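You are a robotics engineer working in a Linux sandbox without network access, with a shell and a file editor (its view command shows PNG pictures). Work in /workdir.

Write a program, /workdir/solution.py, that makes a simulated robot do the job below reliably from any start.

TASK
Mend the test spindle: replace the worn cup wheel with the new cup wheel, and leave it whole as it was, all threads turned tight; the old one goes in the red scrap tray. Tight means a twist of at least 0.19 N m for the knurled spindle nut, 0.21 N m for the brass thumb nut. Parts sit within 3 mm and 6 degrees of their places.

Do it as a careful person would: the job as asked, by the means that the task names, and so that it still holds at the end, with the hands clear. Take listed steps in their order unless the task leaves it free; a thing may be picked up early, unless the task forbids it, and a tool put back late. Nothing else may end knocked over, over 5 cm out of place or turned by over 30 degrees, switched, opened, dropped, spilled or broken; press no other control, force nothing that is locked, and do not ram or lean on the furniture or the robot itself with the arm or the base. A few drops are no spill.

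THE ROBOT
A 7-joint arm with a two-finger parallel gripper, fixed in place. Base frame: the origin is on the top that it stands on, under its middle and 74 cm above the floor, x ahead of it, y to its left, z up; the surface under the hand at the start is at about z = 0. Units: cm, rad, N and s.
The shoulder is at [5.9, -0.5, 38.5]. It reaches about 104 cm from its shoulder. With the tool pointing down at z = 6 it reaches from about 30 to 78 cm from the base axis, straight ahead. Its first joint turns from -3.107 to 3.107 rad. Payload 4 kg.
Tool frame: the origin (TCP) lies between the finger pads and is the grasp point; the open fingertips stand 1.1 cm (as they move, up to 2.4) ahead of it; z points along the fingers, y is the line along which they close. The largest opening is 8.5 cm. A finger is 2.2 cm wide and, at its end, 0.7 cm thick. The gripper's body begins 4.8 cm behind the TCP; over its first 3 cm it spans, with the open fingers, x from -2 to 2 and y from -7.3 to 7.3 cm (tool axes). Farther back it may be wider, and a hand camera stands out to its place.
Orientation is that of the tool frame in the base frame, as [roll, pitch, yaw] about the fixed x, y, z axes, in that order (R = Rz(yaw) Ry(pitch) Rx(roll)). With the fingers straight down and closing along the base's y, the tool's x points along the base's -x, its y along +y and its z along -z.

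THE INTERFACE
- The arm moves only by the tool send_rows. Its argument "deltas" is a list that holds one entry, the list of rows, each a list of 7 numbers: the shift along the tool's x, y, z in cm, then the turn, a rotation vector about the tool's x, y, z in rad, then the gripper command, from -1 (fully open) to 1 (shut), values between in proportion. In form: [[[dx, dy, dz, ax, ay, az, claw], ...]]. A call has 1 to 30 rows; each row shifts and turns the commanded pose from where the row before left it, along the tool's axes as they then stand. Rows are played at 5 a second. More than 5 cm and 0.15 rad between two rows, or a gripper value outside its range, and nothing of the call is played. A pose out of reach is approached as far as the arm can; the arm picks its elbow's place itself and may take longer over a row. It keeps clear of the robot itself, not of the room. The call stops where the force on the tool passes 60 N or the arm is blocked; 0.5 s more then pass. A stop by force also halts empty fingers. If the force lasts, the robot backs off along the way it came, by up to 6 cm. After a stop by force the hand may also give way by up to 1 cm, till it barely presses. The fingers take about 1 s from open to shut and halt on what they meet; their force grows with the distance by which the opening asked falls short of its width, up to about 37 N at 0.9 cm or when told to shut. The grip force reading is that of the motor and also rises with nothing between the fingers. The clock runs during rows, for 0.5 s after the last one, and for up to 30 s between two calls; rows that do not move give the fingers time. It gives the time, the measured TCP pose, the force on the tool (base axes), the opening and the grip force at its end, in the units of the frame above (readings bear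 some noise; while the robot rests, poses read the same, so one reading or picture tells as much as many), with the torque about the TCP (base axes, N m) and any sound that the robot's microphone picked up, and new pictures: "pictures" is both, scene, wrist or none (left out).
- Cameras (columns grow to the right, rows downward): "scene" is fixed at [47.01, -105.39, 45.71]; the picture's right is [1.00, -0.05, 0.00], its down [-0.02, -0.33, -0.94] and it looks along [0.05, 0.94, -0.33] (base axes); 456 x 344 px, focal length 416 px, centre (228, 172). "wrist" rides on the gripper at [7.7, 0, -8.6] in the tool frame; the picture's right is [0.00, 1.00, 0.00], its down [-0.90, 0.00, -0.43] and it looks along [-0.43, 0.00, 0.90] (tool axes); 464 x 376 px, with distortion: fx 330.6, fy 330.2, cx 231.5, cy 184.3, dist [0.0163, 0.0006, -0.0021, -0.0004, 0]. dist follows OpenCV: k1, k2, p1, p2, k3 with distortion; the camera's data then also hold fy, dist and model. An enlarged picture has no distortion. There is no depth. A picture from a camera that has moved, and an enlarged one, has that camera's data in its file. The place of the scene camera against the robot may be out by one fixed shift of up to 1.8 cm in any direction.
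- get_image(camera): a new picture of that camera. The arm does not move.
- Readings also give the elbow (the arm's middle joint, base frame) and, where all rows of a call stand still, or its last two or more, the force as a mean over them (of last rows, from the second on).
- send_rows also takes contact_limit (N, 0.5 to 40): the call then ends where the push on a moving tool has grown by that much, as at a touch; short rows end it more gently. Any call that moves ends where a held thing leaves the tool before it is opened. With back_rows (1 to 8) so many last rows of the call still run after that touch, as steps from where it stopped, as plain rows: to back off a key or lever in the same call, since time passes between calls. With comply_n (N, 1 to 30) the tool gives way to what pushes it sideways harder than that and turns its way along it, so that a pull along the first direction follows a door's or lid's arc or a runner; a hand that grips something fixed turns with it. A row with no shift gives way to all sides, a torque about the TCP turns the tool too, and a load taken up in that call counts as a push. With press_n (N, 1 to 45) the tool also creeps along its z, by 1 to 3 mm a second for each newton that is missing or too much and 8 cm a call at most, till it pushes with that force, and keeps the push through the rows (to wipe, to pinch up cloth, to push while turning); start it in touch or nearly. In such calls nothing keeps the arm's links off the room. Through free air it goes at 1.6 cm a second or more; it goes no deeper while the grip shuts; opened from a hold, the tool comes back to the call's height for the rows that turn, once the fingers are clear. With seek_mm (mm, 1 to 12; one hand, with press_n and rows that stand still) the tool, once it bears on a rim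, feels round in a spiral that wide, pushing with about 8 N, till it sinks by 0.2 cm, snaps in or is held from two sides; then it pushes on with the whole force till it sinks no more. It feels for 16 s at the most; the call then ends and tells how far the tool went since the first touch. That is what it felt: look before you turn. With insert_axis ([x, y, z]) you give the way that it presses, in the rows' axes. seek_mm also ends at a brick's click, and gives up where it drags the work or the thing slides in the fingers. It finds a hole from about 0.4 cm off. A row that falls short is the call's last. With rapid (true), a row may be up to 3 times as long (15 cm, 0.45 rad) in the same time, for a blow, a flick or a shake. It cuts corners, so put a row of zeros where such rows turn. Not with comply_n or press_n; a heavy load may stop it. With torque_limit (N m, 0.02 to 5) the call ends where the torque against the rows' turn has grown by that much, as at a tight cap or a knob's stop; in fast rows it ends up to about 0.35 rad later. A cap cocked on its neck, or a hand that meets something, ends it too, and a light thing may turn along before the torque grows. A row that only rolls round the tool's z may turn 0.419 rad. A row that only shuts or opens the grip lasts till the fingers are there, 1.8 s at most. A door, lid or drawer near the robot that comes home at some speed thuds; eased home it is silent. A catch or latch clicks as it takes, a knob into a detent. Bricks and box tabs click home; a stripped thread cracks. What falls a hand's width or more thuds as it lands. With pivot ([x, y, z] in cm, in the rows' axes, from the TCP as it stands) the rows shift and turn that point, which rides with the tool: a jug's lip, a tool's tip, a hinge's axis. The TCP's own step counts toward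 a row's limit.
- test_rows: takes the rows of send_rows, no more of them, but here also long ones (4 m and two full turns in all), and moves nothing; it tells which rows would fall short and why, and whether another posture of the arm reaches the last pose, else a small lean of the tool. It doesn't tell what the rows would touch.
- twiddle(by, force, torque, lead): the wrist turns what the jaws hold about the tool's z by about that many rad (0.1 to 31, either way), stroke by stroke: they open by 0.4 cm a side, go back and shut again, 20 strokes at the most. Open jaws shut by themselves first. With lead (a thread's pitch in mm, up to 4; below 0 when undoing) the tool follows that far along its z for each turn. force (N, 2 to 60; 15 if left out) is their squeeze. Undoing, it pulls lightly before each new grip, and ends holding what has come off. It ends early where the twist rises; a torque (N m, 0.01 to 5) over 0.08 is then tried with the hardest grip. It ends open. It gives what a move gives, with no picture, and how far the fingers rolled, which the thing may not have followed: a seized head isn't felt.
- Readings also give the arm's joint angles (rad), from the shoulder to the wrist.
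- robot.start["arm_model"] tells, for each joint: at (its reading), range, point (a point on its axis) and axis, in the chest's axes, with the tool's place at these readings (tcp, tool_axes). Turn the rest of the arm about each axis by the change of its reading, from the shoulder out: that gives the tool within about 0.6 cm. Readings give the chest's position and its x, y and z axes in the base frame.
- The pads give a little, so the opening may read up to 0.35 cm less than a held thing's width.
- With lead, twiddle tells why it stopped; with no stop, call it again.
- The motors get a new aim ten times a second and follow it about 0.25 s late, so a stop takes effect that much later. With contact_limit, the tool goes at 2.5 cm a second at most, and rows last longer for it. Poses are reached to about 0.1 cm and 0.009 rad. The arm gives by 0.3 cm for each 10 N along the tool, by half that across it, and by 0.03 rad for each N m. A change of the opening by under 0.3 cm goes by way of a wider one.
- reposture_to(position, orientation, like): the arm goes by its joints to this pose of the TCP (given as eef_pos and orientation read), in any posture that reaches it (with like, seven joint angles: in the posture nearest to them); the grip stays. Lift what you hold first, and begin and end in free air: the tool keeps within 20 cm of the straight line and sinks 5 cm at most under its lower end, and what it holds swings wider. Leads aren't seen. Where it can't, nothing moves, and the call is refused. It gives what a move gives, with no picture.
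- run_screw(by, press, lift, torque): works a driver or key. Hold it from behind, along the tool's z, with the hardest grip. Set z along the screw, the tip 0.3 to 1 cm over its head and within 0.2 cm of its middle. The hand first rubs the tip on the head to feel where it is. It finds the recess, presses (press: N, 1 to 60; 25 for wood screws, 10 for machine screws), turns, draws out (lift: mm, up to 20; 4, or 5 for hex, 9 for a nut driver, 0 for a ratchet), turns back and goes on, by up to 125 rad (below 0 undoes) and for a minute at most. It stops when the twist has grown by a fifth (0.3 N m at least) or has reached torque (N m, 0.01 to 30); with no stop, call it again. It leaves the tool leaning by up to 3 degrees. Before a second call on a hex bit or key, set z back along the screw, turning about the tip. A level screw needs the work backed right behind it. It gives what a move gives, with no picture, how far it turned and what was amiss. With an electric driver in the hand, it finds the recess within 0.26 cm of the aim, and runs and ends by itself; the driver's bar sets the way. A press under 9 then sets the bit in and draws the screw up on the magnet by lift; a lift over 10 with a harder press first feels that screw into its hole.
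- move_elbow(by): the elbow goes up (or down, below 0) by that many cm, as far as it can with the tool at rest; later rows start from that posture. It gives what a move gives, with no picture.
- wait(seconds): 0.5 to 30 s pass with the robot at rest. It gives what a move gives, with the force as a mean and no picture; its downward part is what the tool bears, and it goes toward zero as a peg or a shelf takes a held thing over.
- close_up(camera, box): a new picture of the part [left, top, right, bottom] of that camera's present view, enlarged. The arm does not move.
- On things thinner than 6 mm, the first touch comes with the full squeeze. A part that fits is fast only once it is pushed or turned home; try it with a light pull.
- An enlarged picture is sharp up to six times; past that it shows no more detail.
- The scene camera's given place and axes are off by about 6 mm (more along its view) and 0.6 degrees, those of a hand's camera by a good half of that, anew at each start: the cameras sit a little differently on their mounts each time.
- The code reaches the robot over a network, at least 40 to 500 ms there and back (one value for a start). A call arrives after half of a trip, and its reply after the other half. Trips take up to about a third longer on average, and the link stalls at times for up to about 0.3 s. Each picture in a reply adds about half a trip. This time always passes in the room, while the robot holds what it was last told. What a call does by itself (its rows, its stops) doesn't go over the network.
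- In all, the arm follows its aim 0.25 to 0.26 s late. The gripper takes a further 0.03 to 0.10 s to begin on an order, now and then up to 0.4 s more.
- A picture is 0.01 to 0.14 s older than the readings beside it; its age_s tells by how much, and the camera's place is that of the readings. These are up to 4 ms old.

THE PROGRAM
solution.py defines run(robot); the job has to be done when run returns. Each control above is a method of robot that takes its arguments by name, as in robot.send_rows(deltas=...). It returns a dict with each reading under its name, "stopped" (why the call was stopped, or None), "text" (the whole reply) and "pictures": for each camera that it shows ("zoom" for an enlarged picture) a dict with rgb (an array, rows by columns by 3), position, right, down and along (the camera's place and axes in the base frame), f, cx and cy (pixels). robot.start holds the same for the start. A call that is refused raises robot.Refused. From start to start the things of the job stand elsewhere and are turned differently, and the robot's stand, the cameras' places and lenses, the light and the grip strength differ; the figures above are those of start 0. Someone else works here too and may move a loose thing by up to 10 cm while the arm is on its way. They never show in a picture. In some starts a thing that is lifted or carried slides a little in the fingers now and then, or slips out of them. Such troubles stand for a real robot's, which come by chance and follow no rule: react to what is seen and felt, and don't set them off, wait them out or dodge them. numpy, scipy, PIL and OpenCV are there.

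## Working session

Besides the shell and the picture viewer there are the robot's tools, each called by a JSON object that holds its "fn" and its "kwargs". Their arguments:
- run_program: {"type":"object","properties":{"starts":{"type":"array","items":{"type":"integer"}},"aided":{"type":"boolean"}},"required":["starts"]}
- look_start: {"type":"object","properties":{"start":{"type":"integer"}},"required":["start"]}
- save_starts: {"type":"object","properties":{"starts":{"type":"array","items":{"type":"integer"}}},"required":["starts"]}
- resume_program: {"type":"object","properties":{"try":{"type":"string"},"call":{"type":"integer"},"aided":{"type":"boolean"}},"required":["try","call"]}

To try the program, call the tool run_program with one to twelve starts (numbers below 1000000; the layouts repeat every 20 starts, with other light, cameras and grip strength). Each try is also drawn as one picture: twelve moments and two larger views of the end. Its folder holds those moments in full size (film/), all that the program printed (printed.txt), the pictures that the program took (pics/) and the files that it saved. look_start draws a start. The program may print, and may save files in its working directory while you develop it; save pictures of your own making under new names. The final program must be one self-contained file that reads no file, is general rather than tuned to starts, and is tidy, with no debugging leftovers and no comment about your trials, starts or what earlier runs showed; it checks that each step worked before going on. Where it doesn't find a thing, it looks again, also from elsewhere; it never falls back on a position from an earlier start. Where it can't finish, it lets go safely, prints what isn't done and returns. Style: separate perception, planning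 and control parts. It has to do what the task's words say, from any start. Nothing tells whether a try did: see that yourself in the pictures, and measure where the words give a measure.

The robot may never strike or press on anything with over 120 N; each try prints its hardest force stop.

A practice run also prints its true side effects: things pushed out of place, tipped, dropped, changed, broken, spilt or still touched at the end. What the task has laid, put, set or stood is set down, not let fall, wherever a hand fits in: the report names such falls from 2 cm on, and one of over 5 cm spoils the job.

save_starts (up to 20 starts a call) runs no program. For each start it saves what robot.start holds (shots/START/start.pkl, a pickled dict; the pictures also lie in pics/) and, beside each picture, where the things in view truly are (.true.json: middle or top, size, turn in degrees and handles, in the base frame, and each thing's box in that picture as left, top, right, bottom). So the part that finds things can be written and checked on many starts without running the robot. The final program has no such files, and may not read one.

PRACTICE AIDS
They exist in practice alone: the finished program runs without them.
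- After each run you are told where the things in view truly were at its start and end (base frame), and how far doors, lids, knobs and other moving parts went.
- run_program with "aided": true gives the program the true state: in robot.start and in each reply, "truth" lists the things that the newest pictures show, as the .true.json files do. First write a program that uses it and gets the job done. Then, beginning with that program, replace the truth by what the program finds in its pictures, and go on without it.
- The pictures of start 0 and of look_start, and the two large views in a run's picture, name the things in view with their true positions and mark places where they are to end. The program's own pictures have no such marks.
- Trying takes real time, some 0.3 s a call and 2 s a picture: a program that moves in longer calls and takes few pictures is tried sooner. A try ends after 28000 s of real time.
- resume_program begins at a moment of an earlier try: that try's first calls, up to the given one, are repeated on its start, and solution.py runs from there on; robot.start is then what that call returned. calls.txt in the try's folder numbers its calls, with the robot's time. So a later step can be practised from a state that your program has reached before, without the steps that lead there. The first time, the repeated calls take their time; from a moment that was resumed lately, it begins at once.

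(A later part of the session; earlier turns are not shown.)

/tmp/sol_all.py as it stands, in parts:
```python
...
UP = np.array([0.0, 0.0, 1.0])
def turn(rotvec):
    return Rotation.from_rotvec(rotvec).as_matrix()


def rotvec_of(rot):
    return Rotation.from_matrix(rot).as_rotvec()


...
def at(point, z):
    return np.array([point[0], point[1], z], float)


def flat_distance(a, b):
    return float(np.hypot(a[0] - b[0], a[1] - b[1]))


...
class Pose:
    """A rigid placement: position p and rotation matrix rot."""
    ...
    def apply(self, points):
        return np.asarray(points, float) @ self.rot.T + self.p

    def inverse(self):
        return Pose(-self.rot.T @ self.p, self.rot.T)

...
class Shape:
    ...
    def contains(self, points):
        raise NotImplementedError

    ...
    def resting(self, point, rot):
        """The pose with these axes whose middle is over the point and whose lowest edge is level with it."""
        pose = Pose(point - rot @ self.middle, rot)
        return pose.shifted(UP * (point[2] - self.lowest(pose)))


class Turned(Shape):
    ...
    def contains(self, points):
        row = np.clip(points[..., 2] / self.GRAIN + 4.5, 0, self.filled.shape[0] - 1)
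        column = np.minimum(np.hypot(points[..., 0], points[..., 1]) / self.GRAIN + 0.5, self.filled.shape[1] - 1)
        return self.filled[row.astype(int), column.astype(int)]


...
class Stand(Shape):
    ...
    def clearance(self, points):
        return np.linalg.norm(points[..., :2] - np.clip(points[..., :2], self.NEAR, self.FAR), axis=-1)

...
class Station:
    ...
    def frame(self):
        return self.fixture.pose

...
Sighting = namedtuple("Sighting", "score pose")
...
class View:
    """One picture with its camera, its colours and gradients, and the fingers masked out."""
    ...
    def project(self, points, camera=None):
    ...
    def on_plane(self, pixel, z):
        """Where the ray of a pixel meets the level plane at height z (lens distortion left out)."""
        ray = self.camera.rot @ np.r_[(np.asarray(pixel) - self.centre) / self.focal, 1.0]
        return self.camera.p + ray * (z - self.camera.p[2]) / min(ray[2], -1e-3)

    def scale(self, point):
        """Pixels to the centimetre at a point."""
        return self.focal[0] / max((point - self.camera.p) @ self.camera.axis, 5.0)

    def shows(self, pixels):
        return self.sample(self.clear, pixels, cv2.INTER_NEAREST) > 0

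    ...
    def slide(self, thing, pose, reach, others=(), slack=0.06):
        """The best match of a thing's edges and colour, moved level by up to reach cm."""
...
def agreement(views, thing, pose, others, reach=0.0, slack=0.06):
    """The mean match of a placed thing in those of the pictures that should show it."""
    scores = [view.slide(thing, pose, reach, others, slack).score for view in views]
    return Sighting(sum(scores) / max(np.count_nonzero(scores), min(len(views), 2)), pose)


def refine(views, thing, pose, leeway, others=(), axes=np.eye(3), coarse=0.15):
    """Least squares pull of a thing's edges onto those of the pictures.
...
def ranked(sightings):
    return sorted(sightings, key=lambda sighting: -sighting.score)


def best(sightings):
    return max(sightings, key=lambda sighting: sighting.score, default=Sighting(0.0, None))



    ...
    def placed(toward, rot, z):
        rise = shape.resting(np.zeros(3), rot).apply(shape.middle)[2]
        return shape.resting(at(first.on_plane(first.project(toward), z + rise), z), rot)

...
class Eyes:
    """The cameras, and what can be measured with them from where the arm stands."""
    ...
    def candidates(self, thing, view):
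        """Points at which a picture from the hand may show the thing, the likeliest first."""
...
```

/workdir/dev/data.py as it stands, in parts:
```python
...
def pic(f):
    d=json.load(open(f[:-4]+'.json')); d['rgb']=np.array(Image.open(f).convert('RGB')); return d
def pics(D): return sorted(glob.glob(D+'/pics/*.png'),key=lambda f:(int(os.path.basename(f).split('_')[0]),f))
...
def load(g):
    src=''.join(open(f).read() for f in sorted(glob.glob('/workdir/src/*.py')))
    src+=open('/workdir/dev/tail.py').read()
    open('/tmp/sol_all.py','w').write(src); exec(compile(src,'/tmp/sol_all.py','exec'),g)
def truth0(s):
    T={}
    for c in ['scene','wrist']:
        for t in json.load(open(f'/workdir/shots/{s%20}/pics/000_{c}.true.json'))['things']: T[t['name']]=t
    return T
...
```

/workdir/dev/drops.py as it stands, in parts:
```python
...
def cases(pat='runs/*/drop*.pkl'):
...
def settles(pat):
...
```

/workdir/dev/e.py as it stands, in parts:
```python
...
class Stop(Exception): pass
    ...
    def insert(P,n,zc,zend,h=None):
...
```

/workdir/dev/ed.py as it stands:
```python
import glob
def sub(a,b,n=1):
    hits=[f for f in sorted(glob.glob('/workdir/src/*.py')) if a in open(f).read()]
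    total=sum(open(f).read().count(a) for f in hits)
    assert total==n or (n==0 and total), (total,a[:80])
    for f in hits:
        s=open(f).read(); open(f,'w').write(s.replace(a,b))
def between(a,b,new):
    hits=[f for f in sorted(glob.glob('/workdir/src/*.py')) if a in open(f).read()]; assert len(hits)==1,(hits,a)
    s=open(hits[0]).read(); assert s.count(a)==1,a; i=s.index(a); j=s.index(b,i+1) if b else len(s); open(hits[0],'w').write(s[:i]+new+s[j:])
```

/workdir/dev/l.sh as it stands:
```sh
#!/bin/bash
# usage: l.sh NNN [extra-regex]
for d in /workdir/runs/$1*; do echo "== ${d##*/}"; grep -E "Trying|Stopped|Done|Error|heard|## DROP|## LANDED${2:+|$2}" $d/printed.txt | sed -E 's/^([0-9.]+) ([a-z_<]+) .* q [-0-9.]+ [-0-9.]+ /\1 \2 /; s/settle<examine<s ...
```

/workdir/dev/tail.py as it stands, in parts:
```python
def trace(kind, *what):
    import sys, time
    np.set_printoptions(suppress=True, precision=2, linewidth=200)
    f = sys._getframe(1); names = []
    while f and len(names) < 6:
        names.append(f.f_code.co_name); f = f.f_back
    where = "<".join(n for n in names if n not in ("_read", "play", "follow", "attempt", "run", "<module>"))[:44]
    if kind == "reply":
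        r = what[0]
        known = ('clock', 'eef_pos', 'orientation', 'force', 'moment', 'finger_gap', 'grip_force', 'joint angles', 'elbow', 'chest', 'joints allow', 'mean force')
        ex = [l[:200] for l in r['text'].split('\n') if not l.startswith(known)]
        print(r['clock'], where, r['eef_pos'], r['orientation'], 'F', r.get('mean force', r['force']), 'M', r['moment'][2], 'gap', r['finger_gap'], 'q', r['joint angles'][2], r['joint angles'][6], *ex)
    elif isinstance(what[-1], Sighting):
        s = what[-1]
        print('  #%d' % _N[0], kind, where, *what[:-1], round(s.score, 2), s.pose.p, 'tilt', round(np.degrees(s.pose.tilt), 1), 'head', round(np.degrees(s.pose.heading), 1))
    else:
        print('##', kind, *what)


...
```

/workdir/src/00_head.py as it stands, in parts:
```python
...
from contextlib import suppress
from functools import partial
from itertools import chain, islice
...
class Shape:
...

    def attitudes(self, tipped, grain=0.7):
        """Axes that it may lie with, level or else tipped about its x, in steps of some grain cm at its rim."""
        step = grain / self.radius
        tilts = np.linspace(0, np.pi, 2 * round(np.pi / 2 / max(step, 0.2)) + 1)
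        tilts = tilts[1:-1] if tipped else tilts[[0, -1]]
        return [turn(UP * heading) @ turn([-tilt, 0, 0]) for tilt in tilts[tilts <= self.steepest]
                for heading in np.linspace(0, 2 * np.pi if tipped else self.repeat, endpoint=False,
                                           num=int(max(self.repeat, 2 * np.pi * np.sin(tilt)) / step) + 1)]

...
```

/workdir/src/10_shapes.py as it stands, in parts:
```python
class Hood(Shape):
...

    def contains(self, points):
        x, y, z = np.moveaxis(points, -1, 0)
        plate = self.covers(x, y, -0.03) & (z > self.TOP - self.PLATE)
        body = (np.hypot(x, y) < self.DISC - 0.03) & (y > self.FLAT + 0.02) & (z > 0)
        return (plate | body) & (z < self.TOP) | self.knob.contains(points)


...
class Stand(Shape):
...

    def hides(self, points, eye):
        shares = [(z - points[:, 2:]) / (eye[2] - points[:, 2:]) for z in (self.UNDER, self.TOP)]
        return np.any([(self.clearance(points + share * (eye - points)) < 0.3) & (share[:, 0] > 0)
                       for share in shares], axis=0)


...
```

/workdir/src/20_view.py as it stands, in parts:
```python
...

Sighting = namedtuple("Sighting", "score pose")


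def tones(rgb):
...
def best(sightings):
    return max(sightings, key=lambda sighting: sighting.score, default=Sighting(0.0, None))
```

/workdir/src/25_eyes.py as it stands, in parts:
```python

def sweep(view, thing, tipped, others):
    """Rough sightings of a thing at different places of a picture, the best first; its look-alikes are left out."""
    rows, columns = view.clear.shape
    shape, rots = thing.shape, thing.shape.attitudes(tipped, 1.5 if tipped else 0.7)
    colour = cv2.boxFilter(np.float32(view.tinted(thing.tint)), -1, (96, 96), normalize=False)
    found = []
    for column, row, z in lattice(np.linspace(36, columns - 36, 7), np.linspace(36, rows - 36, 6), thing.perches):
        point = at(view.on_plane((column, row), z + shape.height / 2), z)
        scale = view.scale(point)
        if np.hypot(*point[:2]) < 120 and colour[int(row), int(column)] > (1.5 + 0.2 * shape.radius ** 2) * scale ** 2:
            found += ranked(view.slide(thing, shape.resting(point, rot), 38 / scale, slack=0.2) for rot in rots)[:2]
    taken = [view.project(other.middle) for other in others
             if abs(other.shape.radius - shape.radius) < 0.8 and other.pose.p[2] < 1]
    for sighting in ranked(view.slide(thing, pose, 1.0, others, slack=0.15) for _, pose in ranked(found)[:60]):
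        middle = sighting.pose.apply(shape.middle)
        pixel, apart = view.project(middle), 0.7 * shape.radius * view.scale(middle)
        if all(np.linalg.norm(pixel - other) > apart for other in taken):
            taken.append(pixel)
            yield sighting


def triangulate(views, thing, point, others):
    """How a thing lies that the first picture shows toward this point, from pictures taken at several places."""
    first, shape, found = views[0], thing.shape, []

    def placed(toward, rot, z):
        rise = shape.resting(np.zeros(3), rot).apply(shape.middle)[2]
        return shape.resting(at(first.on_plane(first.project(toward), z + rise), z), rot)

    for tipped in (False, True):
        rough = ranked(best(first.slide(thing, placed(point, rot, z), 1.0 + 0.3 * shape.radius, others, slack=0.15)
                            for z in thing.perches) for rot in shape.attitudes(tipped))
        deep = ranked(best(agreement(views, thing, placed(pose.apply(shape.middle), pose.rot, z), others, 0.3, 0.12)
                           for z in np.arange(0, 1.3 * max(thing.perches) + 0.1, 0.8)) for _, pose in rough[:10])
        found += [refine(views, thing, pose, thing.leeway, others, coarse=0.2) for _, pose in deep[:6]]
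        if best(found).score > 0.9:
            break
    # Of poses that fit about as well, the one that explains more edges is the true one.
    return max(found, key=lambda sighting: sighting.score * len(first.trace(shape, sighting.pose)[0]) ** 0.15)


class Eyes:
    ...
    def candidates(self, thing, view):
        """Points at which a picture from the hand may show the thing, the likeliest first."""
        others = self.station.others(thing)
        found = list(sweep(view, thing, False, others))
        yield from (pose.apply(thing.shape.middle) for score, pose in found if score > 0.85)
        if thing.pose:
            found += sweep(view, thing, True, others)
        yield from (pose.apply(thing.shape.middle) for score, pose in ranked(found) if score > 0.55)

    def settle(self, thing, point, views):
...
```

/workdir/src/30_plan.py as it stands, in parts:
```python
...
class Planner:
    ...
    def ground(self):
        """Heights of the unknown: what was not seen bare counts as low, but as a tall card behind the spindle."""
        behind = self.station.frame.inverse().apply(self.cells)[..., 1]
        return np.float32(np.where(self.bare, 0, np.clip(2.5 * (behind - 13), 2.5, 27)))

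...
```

```bash
cd /workdir && ls runs/*/drop*.pkl | wc -l; ls runs/022_start9/pics | tail -32 | tr '\n' ' '; echo; cat runs/022_start9/pics/$(ls runs/022_start9/pics | grep wrist.json | tail -1); echo; cat dev/data.py | head -50; bash dev/l.sh 022_start9 "settle" | tail -32; grep -n "get_image" runs/022_start9/calls.txt | tail -4
```

```text
16
291_zoom.json 291_zoom.png 292_wrist.json 292_wrist.png 295_zoom.json 295_zoom.png 297_zoom.json 297_zoom.png 299_zoom.json 299_zoom.png 300_wrist.json 300_wrist.png 302_zoom.json 302_zoom.png 304_zoom.json 304_zoom.png 306_zoom.json 306_zoom.png 307_wrist.json 307_wrist.png 309_scene.json 309_scene.png 311_wrist.json 311_wrist.png 313_zoom.json 313_zoom.png 316_zoom.json 316_zoom.png 319_zoom.json 319_zoom.png 320_wrist.json 320_wrist.png 
{"position": [38.04, -54.71, 35.69], "right": [-0.7963, 0.6032, -0.0446], "down": [0.5326, 0.7342, 0.4211], "along": [0.2868, 0.3116, -0.9059], "f": 330.6, "cx": 231.5, "cy": 184.3, "fy": 330.2, "dist": [0.0163, 0.0006, -0.0021, -0.0004, 0], "model": "radial", "age_s": 0.03}
import json,glob,re,os,numpy as np,cv2
from PIL import Image
np.set_printoptions(suppress=True,linewidth=200,precision=3)
def pic(f):
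    d=json.load(open(f[:-4]+'.json')); d['rgb']=np.array(Image.open(f).convert('RGB')); return d
def pics(D): return sorted(glob.glob(D+'/pics/*.png'),key=lambda f:(int(os.path.basename(f).split('_')[0]),f))
def overlay(view,items,sc=1.0,gamma=0.7,txt=''):
    im=(255*(view.rgb/255)**gamma); im[view.clear==0]=im[view.clear==0]*0.8+[0,0,40]
    im=cv2.resize(im.clip(0,255).astype(np.uint8),None,fx=sc,fy=sc,interpolation=cv2.INTER_CUBIC if sc>=1 else cv2.INTER_AREA)
    for sh,po in items:
        for u in view.trace(sh,po)[1]:
            v=np.round((u+.5)*sc-.5).astype(int); im[max(v[1],0):v[1]+1+(sc>1.4),max(v[0],0):v[0]+1+(sc>1.4)]=(255,0,255)
    cv2.putText(im,txt,(3,12),0,0.4,(0,255,0),1)
    return im
def sheet(ims,cols,out='dev/a.png'):
    H=max(i.shape[0] for i in ims);W=max(i.shape[1] for i in ims); rows=(len(ims)+cols-1)//cols
    M=np.zeros((rows*H,cols*W,3),np.uint8)
    for k,i in enumerate(ims): M[k//cols*H:k//cols*H+i.shape[0],k%cols*W:k%cols*W+i.shape[1]]=i
    Image.fromarray(M).save(out)
def load(g):
    src=''.join(open(f).read() for f in sorted(glob.glob('/workdir/src/*.py')))
    src+=open('/workdir/dev/tail.py').read()
    open('/tmp/sol_all.py','w').write(src); exec(compile(src,'/tmp/sol_all.py','exec'),g)
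def truth0(s):
    T={}
    for c in ['scene','wrist']:
        for t in json.load(open(f'/workdir/shots/{s%20}/pics/000_{c}.true.json'))['things']: T[t['name']]=t
    return T
def frames(D,g):
    """pictures of an aided1 run, with tool pose, gap, in-hand label and section"""
    from scipy.spatial.transform import Rotation as Rot
    Pose=g['Pose']; reads=[]; sec=''
    for l in open(D+'/printed.txt'):
        m=re.search(r' [\d.]+ (\[[^]]*\]) (\[[^]]*\]) F .* gap (\S+)',l)
        if m: reads.append(dict(p=np.array(eval(m[1])),R=Rot.from_euler('xyz',eval(m[2])).as_matrix(),gap=float(m[3]),sec=sec,held=None))
        elif l.startswith('## INHAND'):
            m=re.match(r'## INHAND (\w+) \[(.*?)\] tilt (\d+)',l); reads[-1]['held']=(m[1],np.array(m[2].split(),float),int(m[3]))
        elif re.match('## (SURVEY|UNDO|HOOD|FLANGE|WORN|NEW|KNURLED|BRASS)',l): sec=l[3:].strip()
    out=[];k=0;C=None
    for f in pics(D):
        if 'scene' in f: continue
        d=json.load(open(f[:-4]+'.json')); cam=Pose(d['position'],np.c_[d['right'],d['down'],d['along']])
        if C is None: C=Pose(reads[0]['p'],reads[0]['R']).inverse()*cam
        t=cam*C.inverse()
        ok=lambda r:np.linalg.norm(r['p']-t.p)<0.16 and np.abs(r['R']-t.rot).max()<0.01
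        j=k
        while j<len(reads) and not ok(reads[j]): j+=1
        if j==len(reads): continue
        if out and j==k and out[-1]['held'] is None and j+1<len(reads) and reads[j+1]['held'] and ok(reads[j+1]): j+=1
        elif not(reads[j]['sec'].endswith('ON') and 'zoom' in f and reads[j]['gap']>4.3):
== 022_start9
 #27 settle settle<_told_ scrap tray 0.94 [ 11.95 -24.73 0. ] tilt 0.0 head 87.9
 #36 settle settle<_told_ new cup wheel 0.94 [ 71.27 -18.12 -0.15] tilt 0.5 head 0.1
## DROP knurled spindle nut local [-1.6 -8. 11.6] call 174
Trying again: the knurled spindle nut slipped out of the fingers.
 #185 settle settle<_told_ knurled spindle nut 0.44 [ 9.27 -13.63 6.74] tilt 83.0 head -0.1
## LANDED 3 knurled spindle nut [ 1.2 -12. 1.8] tilt 90 NO, off 43
 #192 settle settle<_told_ knurled spindle nut 0.5 [ 6.06 -15.54 1.87] tilt 76.2 head -0.2
## LANDED 4 knurled spindle nut [ 1.2 -12. 1.8] tilt 90 NO, off 27
 #199 settle settle<_told_ knurled spindle nut 0.82 [ 46.48 -12.15 1.78] tilt 90.2 head -15.1
## LANDED 5 knurled spindle nut [ 1.2 -12. 1.8] tilt 90 err [-0. -0. -0.] 90
 #223 settle settle<_told_ knurled spindle nut 0.96 [ 49.99 -10.2 -0.01] tilt 2.2 head 0.0
## LANDED 6 knurled spindle nut [ -2.1 -12.9 1.1] tilt 0 err [-0.1 -0. -0. ] 0
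## DROP wheel flange local [ -0.1 -12.6 7.5] call 235
Trying again: the wheel flange slipped out of the fingers.
 #246 settle settle<_told_ wheel flange 0.43 [ -0.02 -10.75 2.35] tilt 87.9 head 179.6
## LANDED 7 wheel flange [ 2.3 -9.4 1.6] tilt 111 NO, off 46
 #253 settle settle<_told_ wheel flange 0.26 [15.84 14.93 9.92] tilt 31.3 head 89.2
## LANDED 8 wheel flange [ 2.3 -9.4 1.6] tilt 111 NO, off 37
 #260 settle settle<_told_ wheel flange 0.42 [ 45.48 -22.73 7.32] tilt 98.4 head 95.0
## LANDED 9 wheel flange [ 2.3 -9.4 1.6] tilt 111 NO, off 9
 #272 settle settle<_told_ wheel flange 0.73 [ 40.34 -51.52 13.97] tilt 91.4 head -171.3
## LANDED 10 wheel flange [ 2.3 -9.4 1.6] tilt 111 err [ -5.2 -39.1 12.3] 91
Stopped: the fingers cannot get at the wheel flange.
261:261 709.7 s get_image
262:262 710.3 s get_image
264:264 716.9 s get_image
273:273 747.1 s get_image
```

```bash
cd /workdir && cp -r src dev/src_v3 && cat >> dev/drops.py <<'E'

import re
def searches(pat):
    """(label, dir, first settle number, overlook pictures) for each emulated drop"""
    for D in sorted(glob.glob('/workdir/runs/'+pat)):
        L=open(D+'/printed.txt').read().split('\n')
        for i,l in enumerate(L):
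            m=re.match(r'## DROP .* call (\d+)',l)
            if not m: continue
            n=next((re.match(r'## LANDED (\d+)',x) for x in L[i:] if re.match(r'## LANDED \d',x)),None)
            if n: yield D,int(m[1]),int(n[1])
def search_case(D,call,n,k=0):
    (f,d,st,part,V),=settles(D[14:]+f'/settle{n}.pkl')
    f=[p for p in pics(D) if 'wrist' in p and int(os.path.basename(p).split('_')[0])>call][k]
    v0=V[0]; m=v0.stated.inverse()*v0.camera; on=v0.tool.inverse()*v0.stated
    P=pic(f); raw=View(P,v0.table)
    return f[14:],d,st,part,View(P,v0.table,np.r_[m.p,rotvec_of(m.rot)],raw.stated*on.inverse(),8.5)
E
cat > dev/t19.py <<'E'
import sys; sys.path.insert(0,'dev')
from drops import *
from multiprocessing import Pool
cv2.setNumThreads(1)
def one(a):
    f,d,st,part,v=search_case(*a); c=np.array(d['truth']['centre'])
    e=Eyes.__new__(Eyes); e.station=st; t=time.time()
    P=list(islice(e.candidates(part,v),12)); off=[np.linalg.norm(v.project(p)-v.project(c))/v.scale(c) for p in P]
    rank=next((i for i,o in enumerate(off) if o<1+0.3*part.shape.radius),None)
    return f"{f} {part.name[:8]} tilt {d['truth']['tilt']} local {st.frame.inverse().apply(c).round()} px {v.project(c).round()} shown {v.shows(v.project(c)[None])[0]} rank {rank} of {len(P)} {time.time()-t:.0f}s"
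with Pool(2) as p:
    for r in p.imap(one,[a for pat in sys.argv[1:] for a in searches(pat)]): print(r,flush=True)
E
time OMP_NUM_THREADS=1 python dev/t19.py '02[0-2]*'
```

```text
021_start0/pics/004_wrist.png brass th tilt 180 local [26. -1.  1.] px [ 410. -156.] shown False rank None of 9 2s
021_start0/pics/010_wrist.png wheel fl tilt 0 local [0. 0. 8.] px [232. 123.] shown True rank None of 11 4s
021_start0/pics/013_wrist.png worn cup tilt 6 local [ 24. -10.   3.] px [ -72. -157.] shown False rank None of 12 19s
021_start12/pics/004_wrist.png brass th tilt 0 local [15.  0.  1.] px [285.  -3.] shown False rank None of 9 2s
021_start12/pics/005_wrist.png knurled  tilt 0 local [  0. -11.   1.] px [288. 152.] shown True rank None of 12 6s
021_start14/pics/004_wrist.png new cup  tilt 90 local [-39.   7.   5.] px [319. 320.] shown True rank None of 12 27s
021_start2/pics/004_wrist.png wheel fl tilt 133 local [ 3. -9.  2.] px [146.  59.] shown True rank None of 12 5s
021_start3/pics/004_wrist.png new cup  tilt 5 local [-17.   1.   2.] px [129. -67.] shown False rank None of 8 21s
021_start8/pics/004_wrist.png knurled  tilt 0 local [  6. -19.   1.] px [361. 132.] shown True rank None of 12 5s
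021_start8/pics/004_wrist.png wheel fl tilt 0 local [15. -9.  1.] px [341.  27.] shown True rank None of 12 5s
021_start8/pics/005_wrist.png brass th tilt 0 local [16.  0.  1.] px [286. -29.] shown False rank None of 7 1s
022_start1/pics/123_wrist.png brass th tilt 180 local [  5. -17.   1.] px [164. 120.] shown True rank 0 of 8 1s
022_start1/pics/251_wrist.png knurled  tilt 0 local [ -1. -12.   1.] px [229.  94.] shown True rank 0 of 12 7s
022_start1/pics/303_wrist.png worn cup tilt 0 local [21.  3.  2.] px [317. 405.] shown False rank None of 6 14s
022_start1/pics/315_wrist.png new cup  tilt 0 local [-22.  -7.   2.] px [-160.  -41.] shown False rank None of 12 20s
022_start11/pics/214_wrist.png knurled  tilt 180 local [ 10. -19.   1.] px [109.  84.] shown True rank 0 of 12 6s
022_start11/pics/222_wrist.png wheel fl tilt 0 local [ 6. -6.  6.] px [350.  19.] shown True rank None of 4 5s
022_start17/pics/223_wrist.png knurled  tilt 0 local [ 5. -5.  6.] px [233.  96.] shown True rank 0 of 12 6s
022_start18/pics/123_wrist.png brass th tilt 0 local [16. -0.  1.] px [233.  93.] shown True rank 0 of 12 2s
022_start18/pics/265_wrist.png worn cup tilt 0 local [ 15. -27.   2.] px [ 882. -204.] shown False rank None of 6 13s
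022_start18/pics/302_wrist.png new cup  tilt 0 local [-12.  16.   2.] px [  8. 292.] shown True rank None of 8 27s
022_start18/pics/349_wrist.png wheel fl tilt 0 local [  1. -11.   1.] px [403. 146.] shown True rank 0 of 12 6s
022_start5/pics/123_wrist.png brass th tilt 90 local [ 6. 23.  1.] px [392. -49.] shown False rank None of 3 2s
022_start7/pics/231_wrist.png knurled  tilt 0 local [ 0.  0. 12.] px [234. 110.] shown True rank 0 of 12 6s
022_start7/pics/239_wrist.png wheel fl tilt 0 local [  5. -13.   9.] px [172. 253.] shown True rank None of 12 5s
022_start7/pics/349_wrist.png new cup  tilt 5 local [-16.  -1.   2.] px [2198.   18.] shown False rank None of 1 3s
022_start9/pics/218_wrist.png knurled  tilt 90 local [  1. -12.   2.] px [213. 122.] shown True rank 2 of 12 6s
022_start9/pics/242_wrist.png wheel fl tilt 111 local [ 2. -9.  2.] px [271.  95.] shown True rank None of 12 5s
real	1m57.190s
user	3m50.725s
sys	0m0.277s
```

```bash
cd /workdir && cat > /tmp/mk.py <<'E'
import sys; sys.path.insert(0,'dev')
from drops import *
os.makedirs('dev/over',exist_ok=True); seen=set()
for pat in sys.argv[1:]:
  for f,d,st,part,V in settles(pat+'/settle*.pkl'):
    if not d['truth']: continue
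    D='/workdir/runs/'+f.split('/')[0]; v0=V[0]; c=np.array(d['truth']['centre'])
    Z=[p for p in pics(D) if 'zoom' in p and np.linalg.norm(np.array(json.load(open(p[:-4]+'.json'))['position'])-v0.stated.p)<0.03]
    Z=[p for p in Z if pic(p)['rgb'].shape==v0.rgb.shape and abs(pic(p)['rgb']-v0.rgb).mean()<0.1]
    if not Z: print('nozoom',f); continue
    num=lambda p:int(os.path.basename(p).split('_')[0])
    W=[p for p in pics(D) if 'wrist' in p and num(p)<num(Z[0]) and np.linalg.norm(np.array(json.load(open(p[:-4]+'.json'))['position'])-v0.stated.p)<0.5]
    if not W or W[-1] in seen: continue
    seen.add(W[-1])
    m=v0.stated.inverse()*v0.camera; on=v0.tool.inverse()*v0.stated
    P=pic(W[-1]); raw=View(P,v0.table); tool=raw.stated*on.inverse(); v=View(P,v0.table,np.r_[m.p,rotvec_of(m.rot)],tool,8.5)
    if v.shows(v.project(c)[None])[0]:
        d=dict(d,views=None,table=v0.table,mount=np.r_[m.p,rotvec_of(m.rot)],shots=[(P,tool.p,tool.rot,8.5)])
        pickle.dump(d,open('dev/over/'+f.replace('/settle','_'),'wb'))
E
cp /tmp/mk.py dev/mk_over.py; python dev/mk_over.py '02[0-2]*'; ls dev/over | wc -l
cat > dev/t19.py <<'E'
import sys; sys.path.insert(0,'dev')
from drops import *
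from multiprocessing import Pool
cv2.setNumThreads(1)
def one(a):
  for f,d,st,part,(v,*_) in cases(a):
    c=np.array(d['truth']['centre'])
    if not v.shows(v.project(c)[None])[0]: return
    e=Eyes.__new__(Eyes); e.station=st; t=time.time(); rank=None
    for i,p in enumerate(islice(e.candidates(part,v),12)):
        if np.linalg.norm(v.project(p)-v.project(c))/v.scale(c)<1+0.3*part.shape.radius: rank=i; break
    return rank,f"{a[5:-4]} {part.name[:8]} tilt {d['truth']['tilt']} local {st.frame.inverse().apply(c).round()} from last {flat_distance(c,part.middle):.0f} px {v.project(c).round()} rank {rank} {time.time()-t:.0f}s"
with Pool(2) as p:
    R=[r for r in p.imap(one,sorted(glob.glob('dev/over/*.pkl')+glob.glob('runs/*/drop*.pkl'))) if r]
print(len(R),'cases; first:',sum(r[0]==0 for r in R))
for r in R:
    if r[0]!=0: print(r[1])
E
time OMP_NUM_THREADS=1 python dev/t19.py
```

```text
51
63 cases; first: 52
ver/021_start0_8 brass th tilt 90 local [ 10. -14.   1.] from last 0 px [233.  91.] rank 1 1s
ver/021_start2_12 wheel fl tilt 131 local [  3. -10.   2.] from last 1 px [207. 223.] rank None 6s
ver/021_start2_15 wheel fl tilt 131 local [  3. -10.   2.] from last 1 px [314. 201.] rank 3 5s
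ver/021_start2_18 wheel fl tilt 131 local [  3. -10.   2.] from last 1 px [388.  98.] rank 5 5s
ver/021_start2_24 wheel fl tilt 131 local [  3. -10.   2.] from last 1 px [69. 17.] rank 4 7s
ver/021_start2_27 wheel fl tilt 131 local [  3. -10.   2.] from last 1 px [112. 169.] rank 1 6s
ver/021_start2_4 wheel fl tilt 142 local [ 3. -9.  2.] from last 0 px [232.  88.] rank 2 5s
ver/021_start2_6 wheel fl tilt 131 local [  3. -10.   2.] from last 1 px [232.  83.] rank 3 5s
ver/022_start5_6 brass th tilt 90 local [ 6. 23.  1.] from last 23 px [270. 108.] rank 3 3s
ver/022_start9_3 knurled  tilt 90 local [  1. -12.   2.] from last 5 px [213. 122.] rank 2 6s
ver/022_start9_7 wheel fl tilt 111 local [ 2. -9.  2.] from last 4 px [265. 104.] rank 3 5s
real	1m9.307s
user	2m12.077s
sys	0m1.367s
```

```bash
cd /workdir && cat > /tmp/t.py <<'E'
import sys; sys.path.insert(0,'dev')
from data import *
load(globals())
T=truth0(0)
for k,t in T.items(): print(k,{a:b for a,b in t.items() if a not in('name','box')})
for s in range(20):
    T=truth0(s); h=np.array(T['wheel hood']['centre']) if 'centre' in T['wheel hood'] else None
    b=np.array(T['brass thumb nut']['centre']); w=np.array((T.get('worn cup wheel') or T['wheel hood'])['centre'])
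    F=Pose(at(w,0),turn(UP*np.arctan2(b[1]-w[1],b[0]-w[0])))
    print(s,w[:2].round(),[(k[:9],F.inverse().apply(t.get('centre',t.get('top')))[:2].round().astype(int).tolist()) for k,t in T.items() if k not in('wheel hood','brass thumb nut','worn cup wheel','wheel flange','knurled spindle nut') and 'spindle' not in k])
E
python /tmp/t.py | cut -c1-220
```

```text
new cup wheel {'centre': [37.1, 10.9, 2.0], 'size': [10.0, 10.0, 4.0], 'yaw': -85.0, 'tilt': 0, 'foot_top_z': [0.0, 4.0], 'handles': [[32.7, 10.5, 3.2]]}
wheel flange {'centre': [46.0, -13.4, 8.5], 'size': [4.0, 4.2, 2.6], 'yaw': -45.0, 'tilt': 0, 'foot_top_z': [7.2, 9.8]}
wheel hood {'centre': [47.1, -12.3, 10.5], 'size': [19.0, 9.2, 10.3], 'yaw': -45.0, 'tilt': 0, 'foot_top_z': [5.3, 15.6]}
knurled spindle nut {'centre': [46.0, -13.4, 10.9], 'size': [3.6, 3.6, 2.1], 'yaw': -45.0, 'tilt': 0, 'foot_top_z': [9.8, 11.9]}
brass thumb nut {'centre': [51.8, -19.2, 13.9], 'size': [2.8, 2.8, 1.8], 'yaw': -45.0, 'tilt': 0, 'foot_top_z': [13.0, 14.8]}
worn cup wheel {'centre': [46.0, -13.4, 8.0], 'size': [10.0, 10.0, 4.0], 'yaw': -45.0, 'tilt': 0, 'foot_top_z': [6.0, 10.0], 'handles': [[42.9, -16.5, 9.2]]}
scrap {'top': [72.5, -37.8, 0.4], 'size': [16.4, 16.4], 'yaw': -45.0}
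spindle leaflet {'centre': [60.5, 15.7, 13.3], 'size': [42.0, 19.3, 26.5], 'yaw': -45.0, 'tilt': 0, 'foot_top_z': [0.0, 26.5]}
0 [ 46. -13.] [('new cup w', [-23, 11]), ('scrap', [36, 1])]
1 [ 48. -23.] [('new cup w', [-26, 2]), ('scrap', [36, 2])]
2 [48. 27.] [('new cup w', [-27, -4]), ('scrap', [36, 2]), ('welded te', [26, -21]), ('red scrap', [36, 2])]
3 [ 48. -23.] [('new cup w', [-30, -5]), ('scrap', [36, 2])]
4 [48. 27.] [('new cup w', [-25, 5]), ('scrap', [36, 2]), ('welded te', [26, -21]), ('red scrap', [36, 2])]
5 [ 53. -23.] [('new cup w', [-20, 11]), ('scrap', [36, 2]), ('red scrap', [36, 2])]
6 [ 48. -23.] [('new cup w', [-31, -1]), ('scrap', [36, 2])]
7 [48. 27.] [('new cup w', [-24, 2]), ('scrap', [36, 2]), ('welded te', [26, -21]), ('red scrap', [36, 2])]
8 [39. -6.] [('new cup w', [-38, 12]), ('scrap', [36, 1])]
9 [ 48. -23.] [('new cup w', [-23, -5]), ('scrap', [36, 2]), ('welded te', [26, -21])]
10 [ 53. -23.] [('new cup w', [-25, 2]), ('scrap', [36, 2])]
11 [53. 22.] [('new cup w', [-28, 3]), ('scrap', [36, 2])]
12 [42. 23.] [('new cup w', [-22, 2]), ('scrap', [36, 2])]
13 [ 48. -23.] [('new cup w', [-38, -5]), ('scrap', [36, 2])]
14 [49. 11.] [('new cup w', [-20, -3]), ('scrap', [36, 1])]
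15 [48. 27.] [('new cup w', [-26, 7]), ('scrap', [36, 2])]
16 [ 48. -23.] [('new cup w', [-24, 11]), ('scrap', [36, 2])]
17 [39. -6.] [('new cup w', [-42, 6]), ('scrap', [36, 1]), ('welded te', [26, -21]), ('red scrap', [36, 1])]
18 [ 46. -13.] [('new cup w', [-34, 14]), ('scrap', [36, 1]), ('welded te', [26, -21])]
19 [ 48. -23.] [('new cup w', [-26, 3]), ('scrap', [36, 2])]
```

View /workdir/start0/pics/000_scene.png

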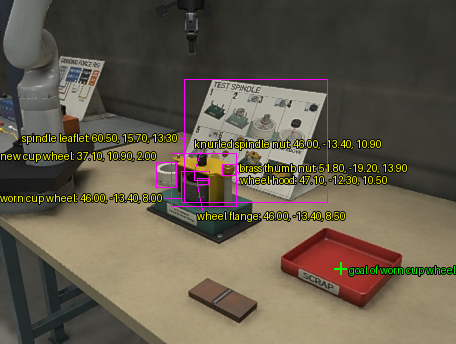

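```bash
cd /workdir && for d in runs/022*; do echo -n "$d: "; grep -E " q -?[0-9]" $d/printed.txt | sed -E 's/.* q (-?[0-9.]+) .*/\1/' | awk 'NR%25==0{printf "%.1f ",$1}'; echo; done; grep -h -A2 -B1 "move_elbow" runs/*/printed.txt | head -12 | cut -c1-250
cat > /tmp/e.py <<'E'
import sys; sys.path.insert(0,'/workdir/dev')
from ed import *
sub("from functools import partial","from functools import cached_property, partial")
sub("from scipy.spatial.transform import Rotation","from scipy.spatial import KDTree\nfrom scipy.spatial.transform import Rotation")
sub('''    def attitudes(self, tipped''','''    @cached_property
    def tree(self):
        return KDTree(self.skin)

    def attitudes(self, tipped''')
sub('''    def hides(self, points, eye):
        shares = ''','''    def contains(self, points):
        return (self.clearance(points) == 0) & (points[..., 2] > self.UNDER)

    def hides(self, points, eye):
        shares = ''')
sub('''


def sweep(view, thing, tipped, others):''','''

def can_rest(shape, pose, others, slack=0.5):
    """Could the shape lie so, give or take slack cm in height: borne by something, and not inside anything?"""
    points = pose.apply(shape.skin)
    lowest = points[:, 2].min()
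    inside = any(other.shape.contains(other.pose.inverse().apply(points + slack * UP)).mean() > 0.04 for other in others)
    gaps = (other.shape.tree.query(other.pose.inverse().apply(points[::3]), distance_upper_bound=4)[0].min()
            for other in others)
    return lowest > -slack and not inside and any(gap < 0.8 + slack for gap in chain([lowest], gaps))


def sweep(view, thing, tipped, others):''')
sub('''    taken = [view.project(other.middle) for other in others''','''    found = [sighting for sighting in found if can_rest(shape, sighting.pose, others, 2.0)]
    taken = [view.project(other.middle) for other in others''')
between('''        rough = ranked(best(first.slide(thing, placed(point''','''        if best(found).score > 0.9:''','''        rough = ranked(best(first.slide(thing, pose, 1.0 + 0.3 * shape.radius, others, slack=0.15)
                            for pose in placed(point, rot, thing.perches, 2.5)) for rot in shape.attitudes(tipped))
        deep = ranked(best(agreement(views, thing, pose, others, 0.3, 0.12)
                           for pose in placed(guess.apply(shape.middle), guess.rot, heights, 1.0))
                      for _, guess in rough[:10] if guess)
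        fine = [refine(views, thing, pose, thing.leeway, others, coarse=0.2) for _, pose in deep[:6] if pose]
        found += [sighting for sighting in fine if sighting.score > 0.9 or can_rest(shape, sighting.pose, others)]
''')
between('''    def placed(toward, rot, z):''','''    for tipped in (False, True):''','''    def placed(toward, rot, levels, slack):
        rise = shape.resting(np.zeros(3), rot).apply(shape.middle)[2]
        poses = [shape.resting(at(first.on_plane(first.project(toward), z + rise), z), rot) for z in levels]
        return [pose for z, pose in zip(levels, poses) if z == 0 or can_rest(shape, pose, others, slack)]

''')
sub('''    first, shape, found = views[0], thing.shape, []
''','''    first, shape, found = views[0], thing.shape, []
    heights = np.arange(0, 1.3 * max(thing.perches) + 0.1, 0.8)
''')
sub('''    return max(found, key=lambda sighting: sighting.score * len(first.trace(shape, sighting.pose)[0]) ** 0.15)''','''    return max(found, key=lambda sighting: sighting.score * len(first.trace(shape, sighting.pose)[0]) ** 0.15,
               default=NO_SIGHTING)''')
sub("default=Sighting(0.0, None))","default=NO_SIGHTING)")
sub('''Sighting = namedtuple("Sighting", "score pose")
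''','''Sighting = namedtuple("Sighting", "score pose")
NO_SIGHTING = Sighting(0.0, None)
''')
sub('''            found += sweep(view, thing, True, others)
        yield from (pose.apply(thing.shape.middle) for score, pose in ranked(found) if score > 0.55)''','''            found += sweep(view, thing, True, others)
            found.sort(key=lambda sighting: 0.003 * flat_distance(sighting.pose.p, thing.middle) - sighting.score)
        yield from (pose.apply(thing.shape.middle) for score, pose in found if score > 0.55)''')
sub('''what was not seen bare counts as low, but as a tall card behind the spindle."""''','''what was not seen bare counts as low, and a tall card leans behind the spindle."""''')
sub("np.float32(np.where(self.bare, 0, np.clip(2.5 * (behind - 13), 2.5, 27)))","np.float32(np.clip(2.5 * (behind - np.where(self.bare, 22, 13)), np.where(self.bare, 0, 2.5), 27))")
E
python /tmp/e.py && sed -i 's/elif isinstance(what\[-1\], Sighting):/elif isinstance(what[-1], Sighting) and what[-1].pose:/' dev/tail.py && time OMP_NUM_THREADS=1 python dev/t19.py; time OMP_NUM_THREADS=1 python dev/t18.py '02[0-2]*/settle*.pkl' > /tmp/t18.txt; sort -k3,3 /tmp/t18.txt | grep -vE "TRUE +[0-9.]+ (0\.9|1\.0)" | cut -c1-150; grep -c TRUE /tmp/t18.txt
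```

```text
runs/022_start1: -0.9 -1.0 -0.7 -0.9 0.8 0.9 -0.7 -0.4 -0.1 -0.4 0.0 -1.3 -0.9 0.5 -1.0 -1.2 -2.0 -1.9 
runs/022_start11: -0.9 -1.0 -0.7 -0.9 -0.9 -0.6 -0.7 -0.5 -0.6 -0.5 -0.1 -0.9 0.5 0.6 0.7 0.6 -0.9 
runs/022_start15: -1.0 -1.0 -1.0 0.2 0.9 -1.0 -0.2 -0.3 -0.5 0.8 0.4 -0.6 -0.2 -1.0 -1.0 
runs/022_start17: 1.0 0.9 -0.8 0.2 0.4 -0.9 -0.1 -0.2 -0.8 -1.0 -1.0 0.4 -0.1 -1.1 -1.0 
runs/022_start18: 1.2 0.9 -0.7 -0.1 0.4 -0.9 -0.3 -0.2 -0.3 -0.2 -0.3 -0.2 -0.9 0.4 -0.4 0.8 0.7 
runs/022_start5: -0.9 -1.0 -0.8 -0.5 
runs/022_start7: -1.0 -1.0 -1.0 0.2 0.9 -0.9 -0.9 -0.5 -0.9 -0.4 -0.3 0.0 -1.0 -0.9 -0.2 0.0 -1.1 -1.0 
runs/022_start9: -0.9 -0.9 -0.1 0.4 0.9 -0.6 0.2 0.9 
022_start9/5 knurled TRUE  0.0 0.82 [0.84, 0.81, 0.82] [1.0, 1.0, 1.0] in 0 0.0 low -0.0 tilt 90 [  2. -11.]
021_start14/3 new cup TRUE  0.2 0.82 [0.84, 0.8, 0.82] [1.0, 1.0, 1.0] in 0 0.0 low 0.0 tilt 90 [-38.   8.]
021_start2/10 wheel f false 5.3 0.56 [0.46, 0.65, 0.0] [0.4, 0.5, 0.2] in 0 0.72 low 0.9 tilt 90 [-0. -4.]
021_start2/11 wheel f false 11.8 0.52 [0.0, 0.35, 0.68] [0.3, 0.4, 0.4] in 24 0.26 low 4.0 tilt 94 [3. 1.]
021_start2/12 wheel f TRUE  0.3 0.72 [0.74, 0.78, 0.63] [1.0, 1.0, 1.0] in 0 0.0 low 0.2 tilt 132 [ 3. -9.]
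021_start2/15 wheel f false 16.8 0.55 [0.61, 0.6, 0.45] [0.5, 0.8, 0.6] in 7 0.21 low -0.1 tilt 93 [10.  5.]
021_start2/18 wheel f false 3.4 0.7 [0.65, 0.75, 0.0] [0.7, 0.6, 0.3] in 0 0.46 low -0.1 tilt 69 [ 3. -7.]
021_start2/19 wheel f false 16.8 0.53 [0.5, 0.58, 0.51] [0.9, 0.9, 0.6] in 4 0.18 low -0.8 tilt 94 [10.  5.]
021_start2/20 wheel f false 10.0 0.51 [0.61, 0.67, 0.25] [1.0, 1.0, 0.6] in 5 0.11 low -0.5 tilt 90 [10. -4.]
021_start2/23 wheel f false 16.8 0.55 [0.62, 0.68, 0.36] [0.9, 0.9, 0.6] in 6 0.19 low -0.7 tilt 93 [10.  5.]
021_start2/24 wheel f false 15.8 0.74 [0.75, 0.0, 0.72] [0.5, 0.3, 0.6] in 2 0.56 low 0.1 tilt 88 [0. 7.]
021_start2/28 wheel f false 15.2 0.6 [0.62, 0.51, 0.66] [1.0, 0.8, 1.0] in 5 0.09 low -0.7 tilt 92 [-10.  -4.]
021_start2/29 wheel f false 39.3 0.54 [0.72, 0.57, 0.33] [1.0, 1.0, 1.0] in 0 0.0 low 4.1 tilt 176 [-22.  20.]
021_start2/3 wheel f TRUE  0.1 0.72 [0.78, 0.74, 0.65] [1.0, 1.0, 1.0] in 0 0.0 low 0.0 tilt 132 [ 3. -8.]
021_start2/4 wheel f false 15.4 0.58 [0.0, 0.64, 0.52] [0.0, 0.3, 0.5] in 2 0.67 low 0.3 tilt 72 [2. 5.]
021_start2/5 wheel f TRUE  0.1 0.74 [0.79, 0.74, 0.7] [1.0, 1.0, 1.0] in 0 0.0 low 0.1 tilt 141 [ 3. -8.]
021_start2/6 wheel f false 14.7 0.58 [0.47, 0.57, 0.68] [0.4, 0.4, 0.6] in 25 0.3 low 4.4 tilt 96 [-1.  3.]
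021_start2/7 wheel f false 15.5 0.54 [0.0, 0.87, 0.21] [0.2, 0.6, 0.6] in 21 0.26 low 3.8 tilt 72 [0. 4.]
021_start2/8 wheel f TRUE  0.2 0.72 [0.75, 0.69, 0.71] [1.0, 1.0, 1.0] in 0 0.0 low 0.1 tilt 130 [ 3. -9.]
021_start2/9 wheel f TRUE  0.2 0.73 [0.73, 0.76, 0.7] [1.0, 1.0, 1.0] in 0 0.0 low 0.1 tilt 132 [ 3. -9.]
022_start9/10 wheel f false 41.3 0.73 [0.78, 0.0, 0.69] [1.0, 0.1, 1.0] in 0 0.0 low 11.9 tilt 91 [ 8. 28.]
021_start0/3 brass t false 25.6 0.74 [0.63, 0.85, 0.0] [0.6, 0.6, 0.0] in 10 0.57 low 5.9 tilt 97 [2. 4.]
021_start0/9 brass t TRUE  0.2 0.83 [0.88, 0.81, 0.8] [1.0, 1.0, 1.0] in 0 0.0 low 0.2 tilt 90 [ 10. -15.]
022_start1/4 brass t TRUE  0.2 0.84 [0.89, 0.81, 0.81] [1.0, 1.0, 1.0] in 0 0.0 low 0.0 tilt 90 [  4. -18.]
022_start5/10 brass t false 29.0 0.74 [0.66, 0.81, 0.0] [0.5, 0.6, 0.2] in 12 0.07 low 10.4 tilt 102 [-8.  1.]
022_start5/3 brass t false 25.2 0.58 [0.64, 0.52, 0.57] [0.7, 0.7, 0.7] in 16 0.12 low 11.0 tilt 20 [9. 0.]
022_start5/4 brass t false 25.4 0.6 [0.65, 0.6, 0.55] [0.8, 0.7, 0.8] in 17 0.13 low 11.1 tilt 19 [ 9. -0.]
022_start5/5 brass t false 27.0 0.52 [0.45, 0.56, 0.55] [0.6, 0.7, 0.6] in 23 0.56 low 13.0 tilt 19 [-0. -0.]
022_start5/7 brass t false 19.6 0.51 [0.46, 0.44, 0.64] [1.0, 1.0, 1.0] in 0 0.0 low 4.9 tilt 93 [25. 26.]
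022_start5/9 brass t false 29.3 0.57 [0.55, 0.58, 0.57] [0.8, 0.8, 0.6] in 22 0.1 low 11.3 tilt 22 [-8. -0.]
45Traceback (most recent call last):
  File "/tmp/e.py", line 16, in <module>
    sub('''
    ~~~^^^^
    
    
    ...<12 lines>...
    
    
    def sweep(view, thing, tipped, others):''')
    ^^^^^^^^^^^^^^^^^^^^^^^^^^^^^^^^^^^^^^^^^^^
  File "/workdir/dev/ed.py", line 5, in sub
    assert total==n or (n==0 and total), (total,a[:80])
           ^^^^^^^^^^^^^^^^^^^^^^^^^^^^
AssertionError: (0, '\n\n\ndef sweep(view, thing, tipped, others):')

real	2m28.625s
user	4m41.130s
sys	0m11.563s
```

```bash
cd /workdir && cp dev/src_v3/* src/ && python - <<'E'
s=open('/tmp/e.py').read()
s=s.replace("sub('''\n\n\ndef sweep(view, thing, tipped, others):''','''\n\ndef can_rest","sub('''def sweep(view, thing, tipped, others):''','''def can_rest")
open('/tmp/e.py','w').write(s)
E
python /tmp/e.py && sed -i 's/elif isinstance(what\[-1\], Sighting):/elif isinstance(what[-1], Sighting) and what[-1].pose:/' dev/tail.py && { time OMP_NUM_THREADS=1 python dev/t19.py; time OMP_NUM_THREADS=1 python dev/t18.py '02[0-2]*/settle*.pkl' > /tmp/t18.txt; sort -k3,3 /tmp/t18.txt | grep -vE "TRUE +[0-9.]+ (0\.9|1\.0)" | cut -c1-150; grep -c TRUE /tmp/t18.txt; }
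```

```text
63 cases; first: 52
ver/021_start2_12 wheel fl tilt 131 local [  3. -10.   2.] from last 1 px [207. 223.] rank 4 6s
ver/021_start2_15 wheel fl tilt 131 local [  3. -10.   2.] from last 1 px [314. 201.] rank 2 6s
ver/021_start2_18 wheel fl tilt 131 local [  3. -10.   2.] from last 1 px [388.  98.] rank 4 5s
ver/021_start2_24 wheel fl tilt 131 local [  3. -10.   2.] from last 1 px [69. 17.] rank 1 7s
ver/021_start2_27 wheel fl tilt 131 local [  3. -10.   2.] from last 1 px [112. 169.] rank 1 6s
ver/021_start2_3 wheel fl tilt 133 local [ 3. -9.  2.] from last 4 px [203.  80.] rank 2 5s
ver/021_start2_4 wheel fl tilt 142 local [ 3. -9.  2.] from last 0 px [232.  88.] rank 1 5s
ver/021_start2_6 wheel fl tilt 131 local [  3. -10.   2.] from last 1 px [232.  83.] rank None 5s
ver/022_start5_6 brass th tilt 90 local [ 6. 23.  1.] from last 23 px [270. 108.] rank 1 3s
ver/022_start9_3 knurled  tilt 90 local [  1. -12.   2.] from last 5 px [213. 122.] rank 2 6s
ver/022_start9_7 wheel fl tilt 111 local [ 2. -9.  2.] from last 4 px [265. 104.] rank 4 5s
022_start9/5 knurled TRUE  0.0 0.82 [0.84, 0.81, 0.82] [1.0, 1.0, 1.0] in 0 0.0 low -0.0 tilt 90 [  2. -11.]
021_start14/3 new cup TRUE  0.2 0.82 [0.84, 0.8, 0.82] [1.0, 1.0, 1.0] in 0 0.0 low 0.0 tilt 90 [-38.   8.]
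021_start2/12 wheel f TRUE  0.3 0.72 [0.74, 0.78, 0.63] [1.0, 1.0, 1.0] in 0 0.0 low 0.2 tilt 132 [ 3. -9.]
021_start2/18 wheel f false 2.5 0.55 [0.57, 0.72, 0.35] [1.0, 1.0, 0.7] in 0 0.01 low 2.0 tilt 106 [ 3. -7.]
021_start2/20 wheel f false 10.4 0.51 [0.69, 0.73, 0.12] [1.0, 1.0, 1.0] in 0 0.0 low 2.4 tilt 80 [13. -6.]
021_start2/3 wheel f TRUE  0.1 0.72 [0.78, 0.74, 0.65] [1.0, 1.0, 1.0] in 0 0.0 low 0.0 tilt 132 [ 3. -8.]
021_start2/5 wheel f TRUE  0.1 0.74 [0.79, 0.74, 0.7] [1.0, 1.0, 1.0] in 0 0.0 low 0.1 tilt 141 [ 3. -8.]
021_start2/8 wheel f TRUE  0.2 0.72 [0.75, 0.69, 0.71] [1.0, 1.0, 1.0] in 0 0.0 low 0.1 tilt 130 [ 3. -9.]
021_start2/9 wheel f TRUE  0.2 0.73 [0.73, 0.76, 0.7] [1.0, 1.0, 1.0] in 0 0.0 low 0.1 tilt 132 [ 3. -9.]
022_start9/10 wheel f false 35.3 0.55 [0.58, 0.46, 0.62] [1.0, 1.0, 1.0] in 0 0.0 low 0.1 tilt 89 [ 6. 27.]
022_start9/4 knurled false 41.2 0.5 [0.3, 0.7, 0.0] [1.0, 0.8, 0.0] in 0 0.0 low 0.0 tilt 74 [42. -8.]
021_start0/9 brass t TRUE  0.2 0.83 [0.88, 0.81, 0.8] [1.0, 1.0, 1.0] in 0 0.0 low 0.2 tilt 90 [ 10. -15.]
022_start1/4 brass t TRUE  0.2 0.84 [0.89, 0.81, 0.81] [1.0, 1.0, 1.0] in 0 0.0 low 0.0 tilt 90 [  4. -18.]
45
real	1m10.397s
user	2m14.852s
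sys	0m1.185s

real	1m26.423s
user	2m39.870s
sys	0m10.044s
```

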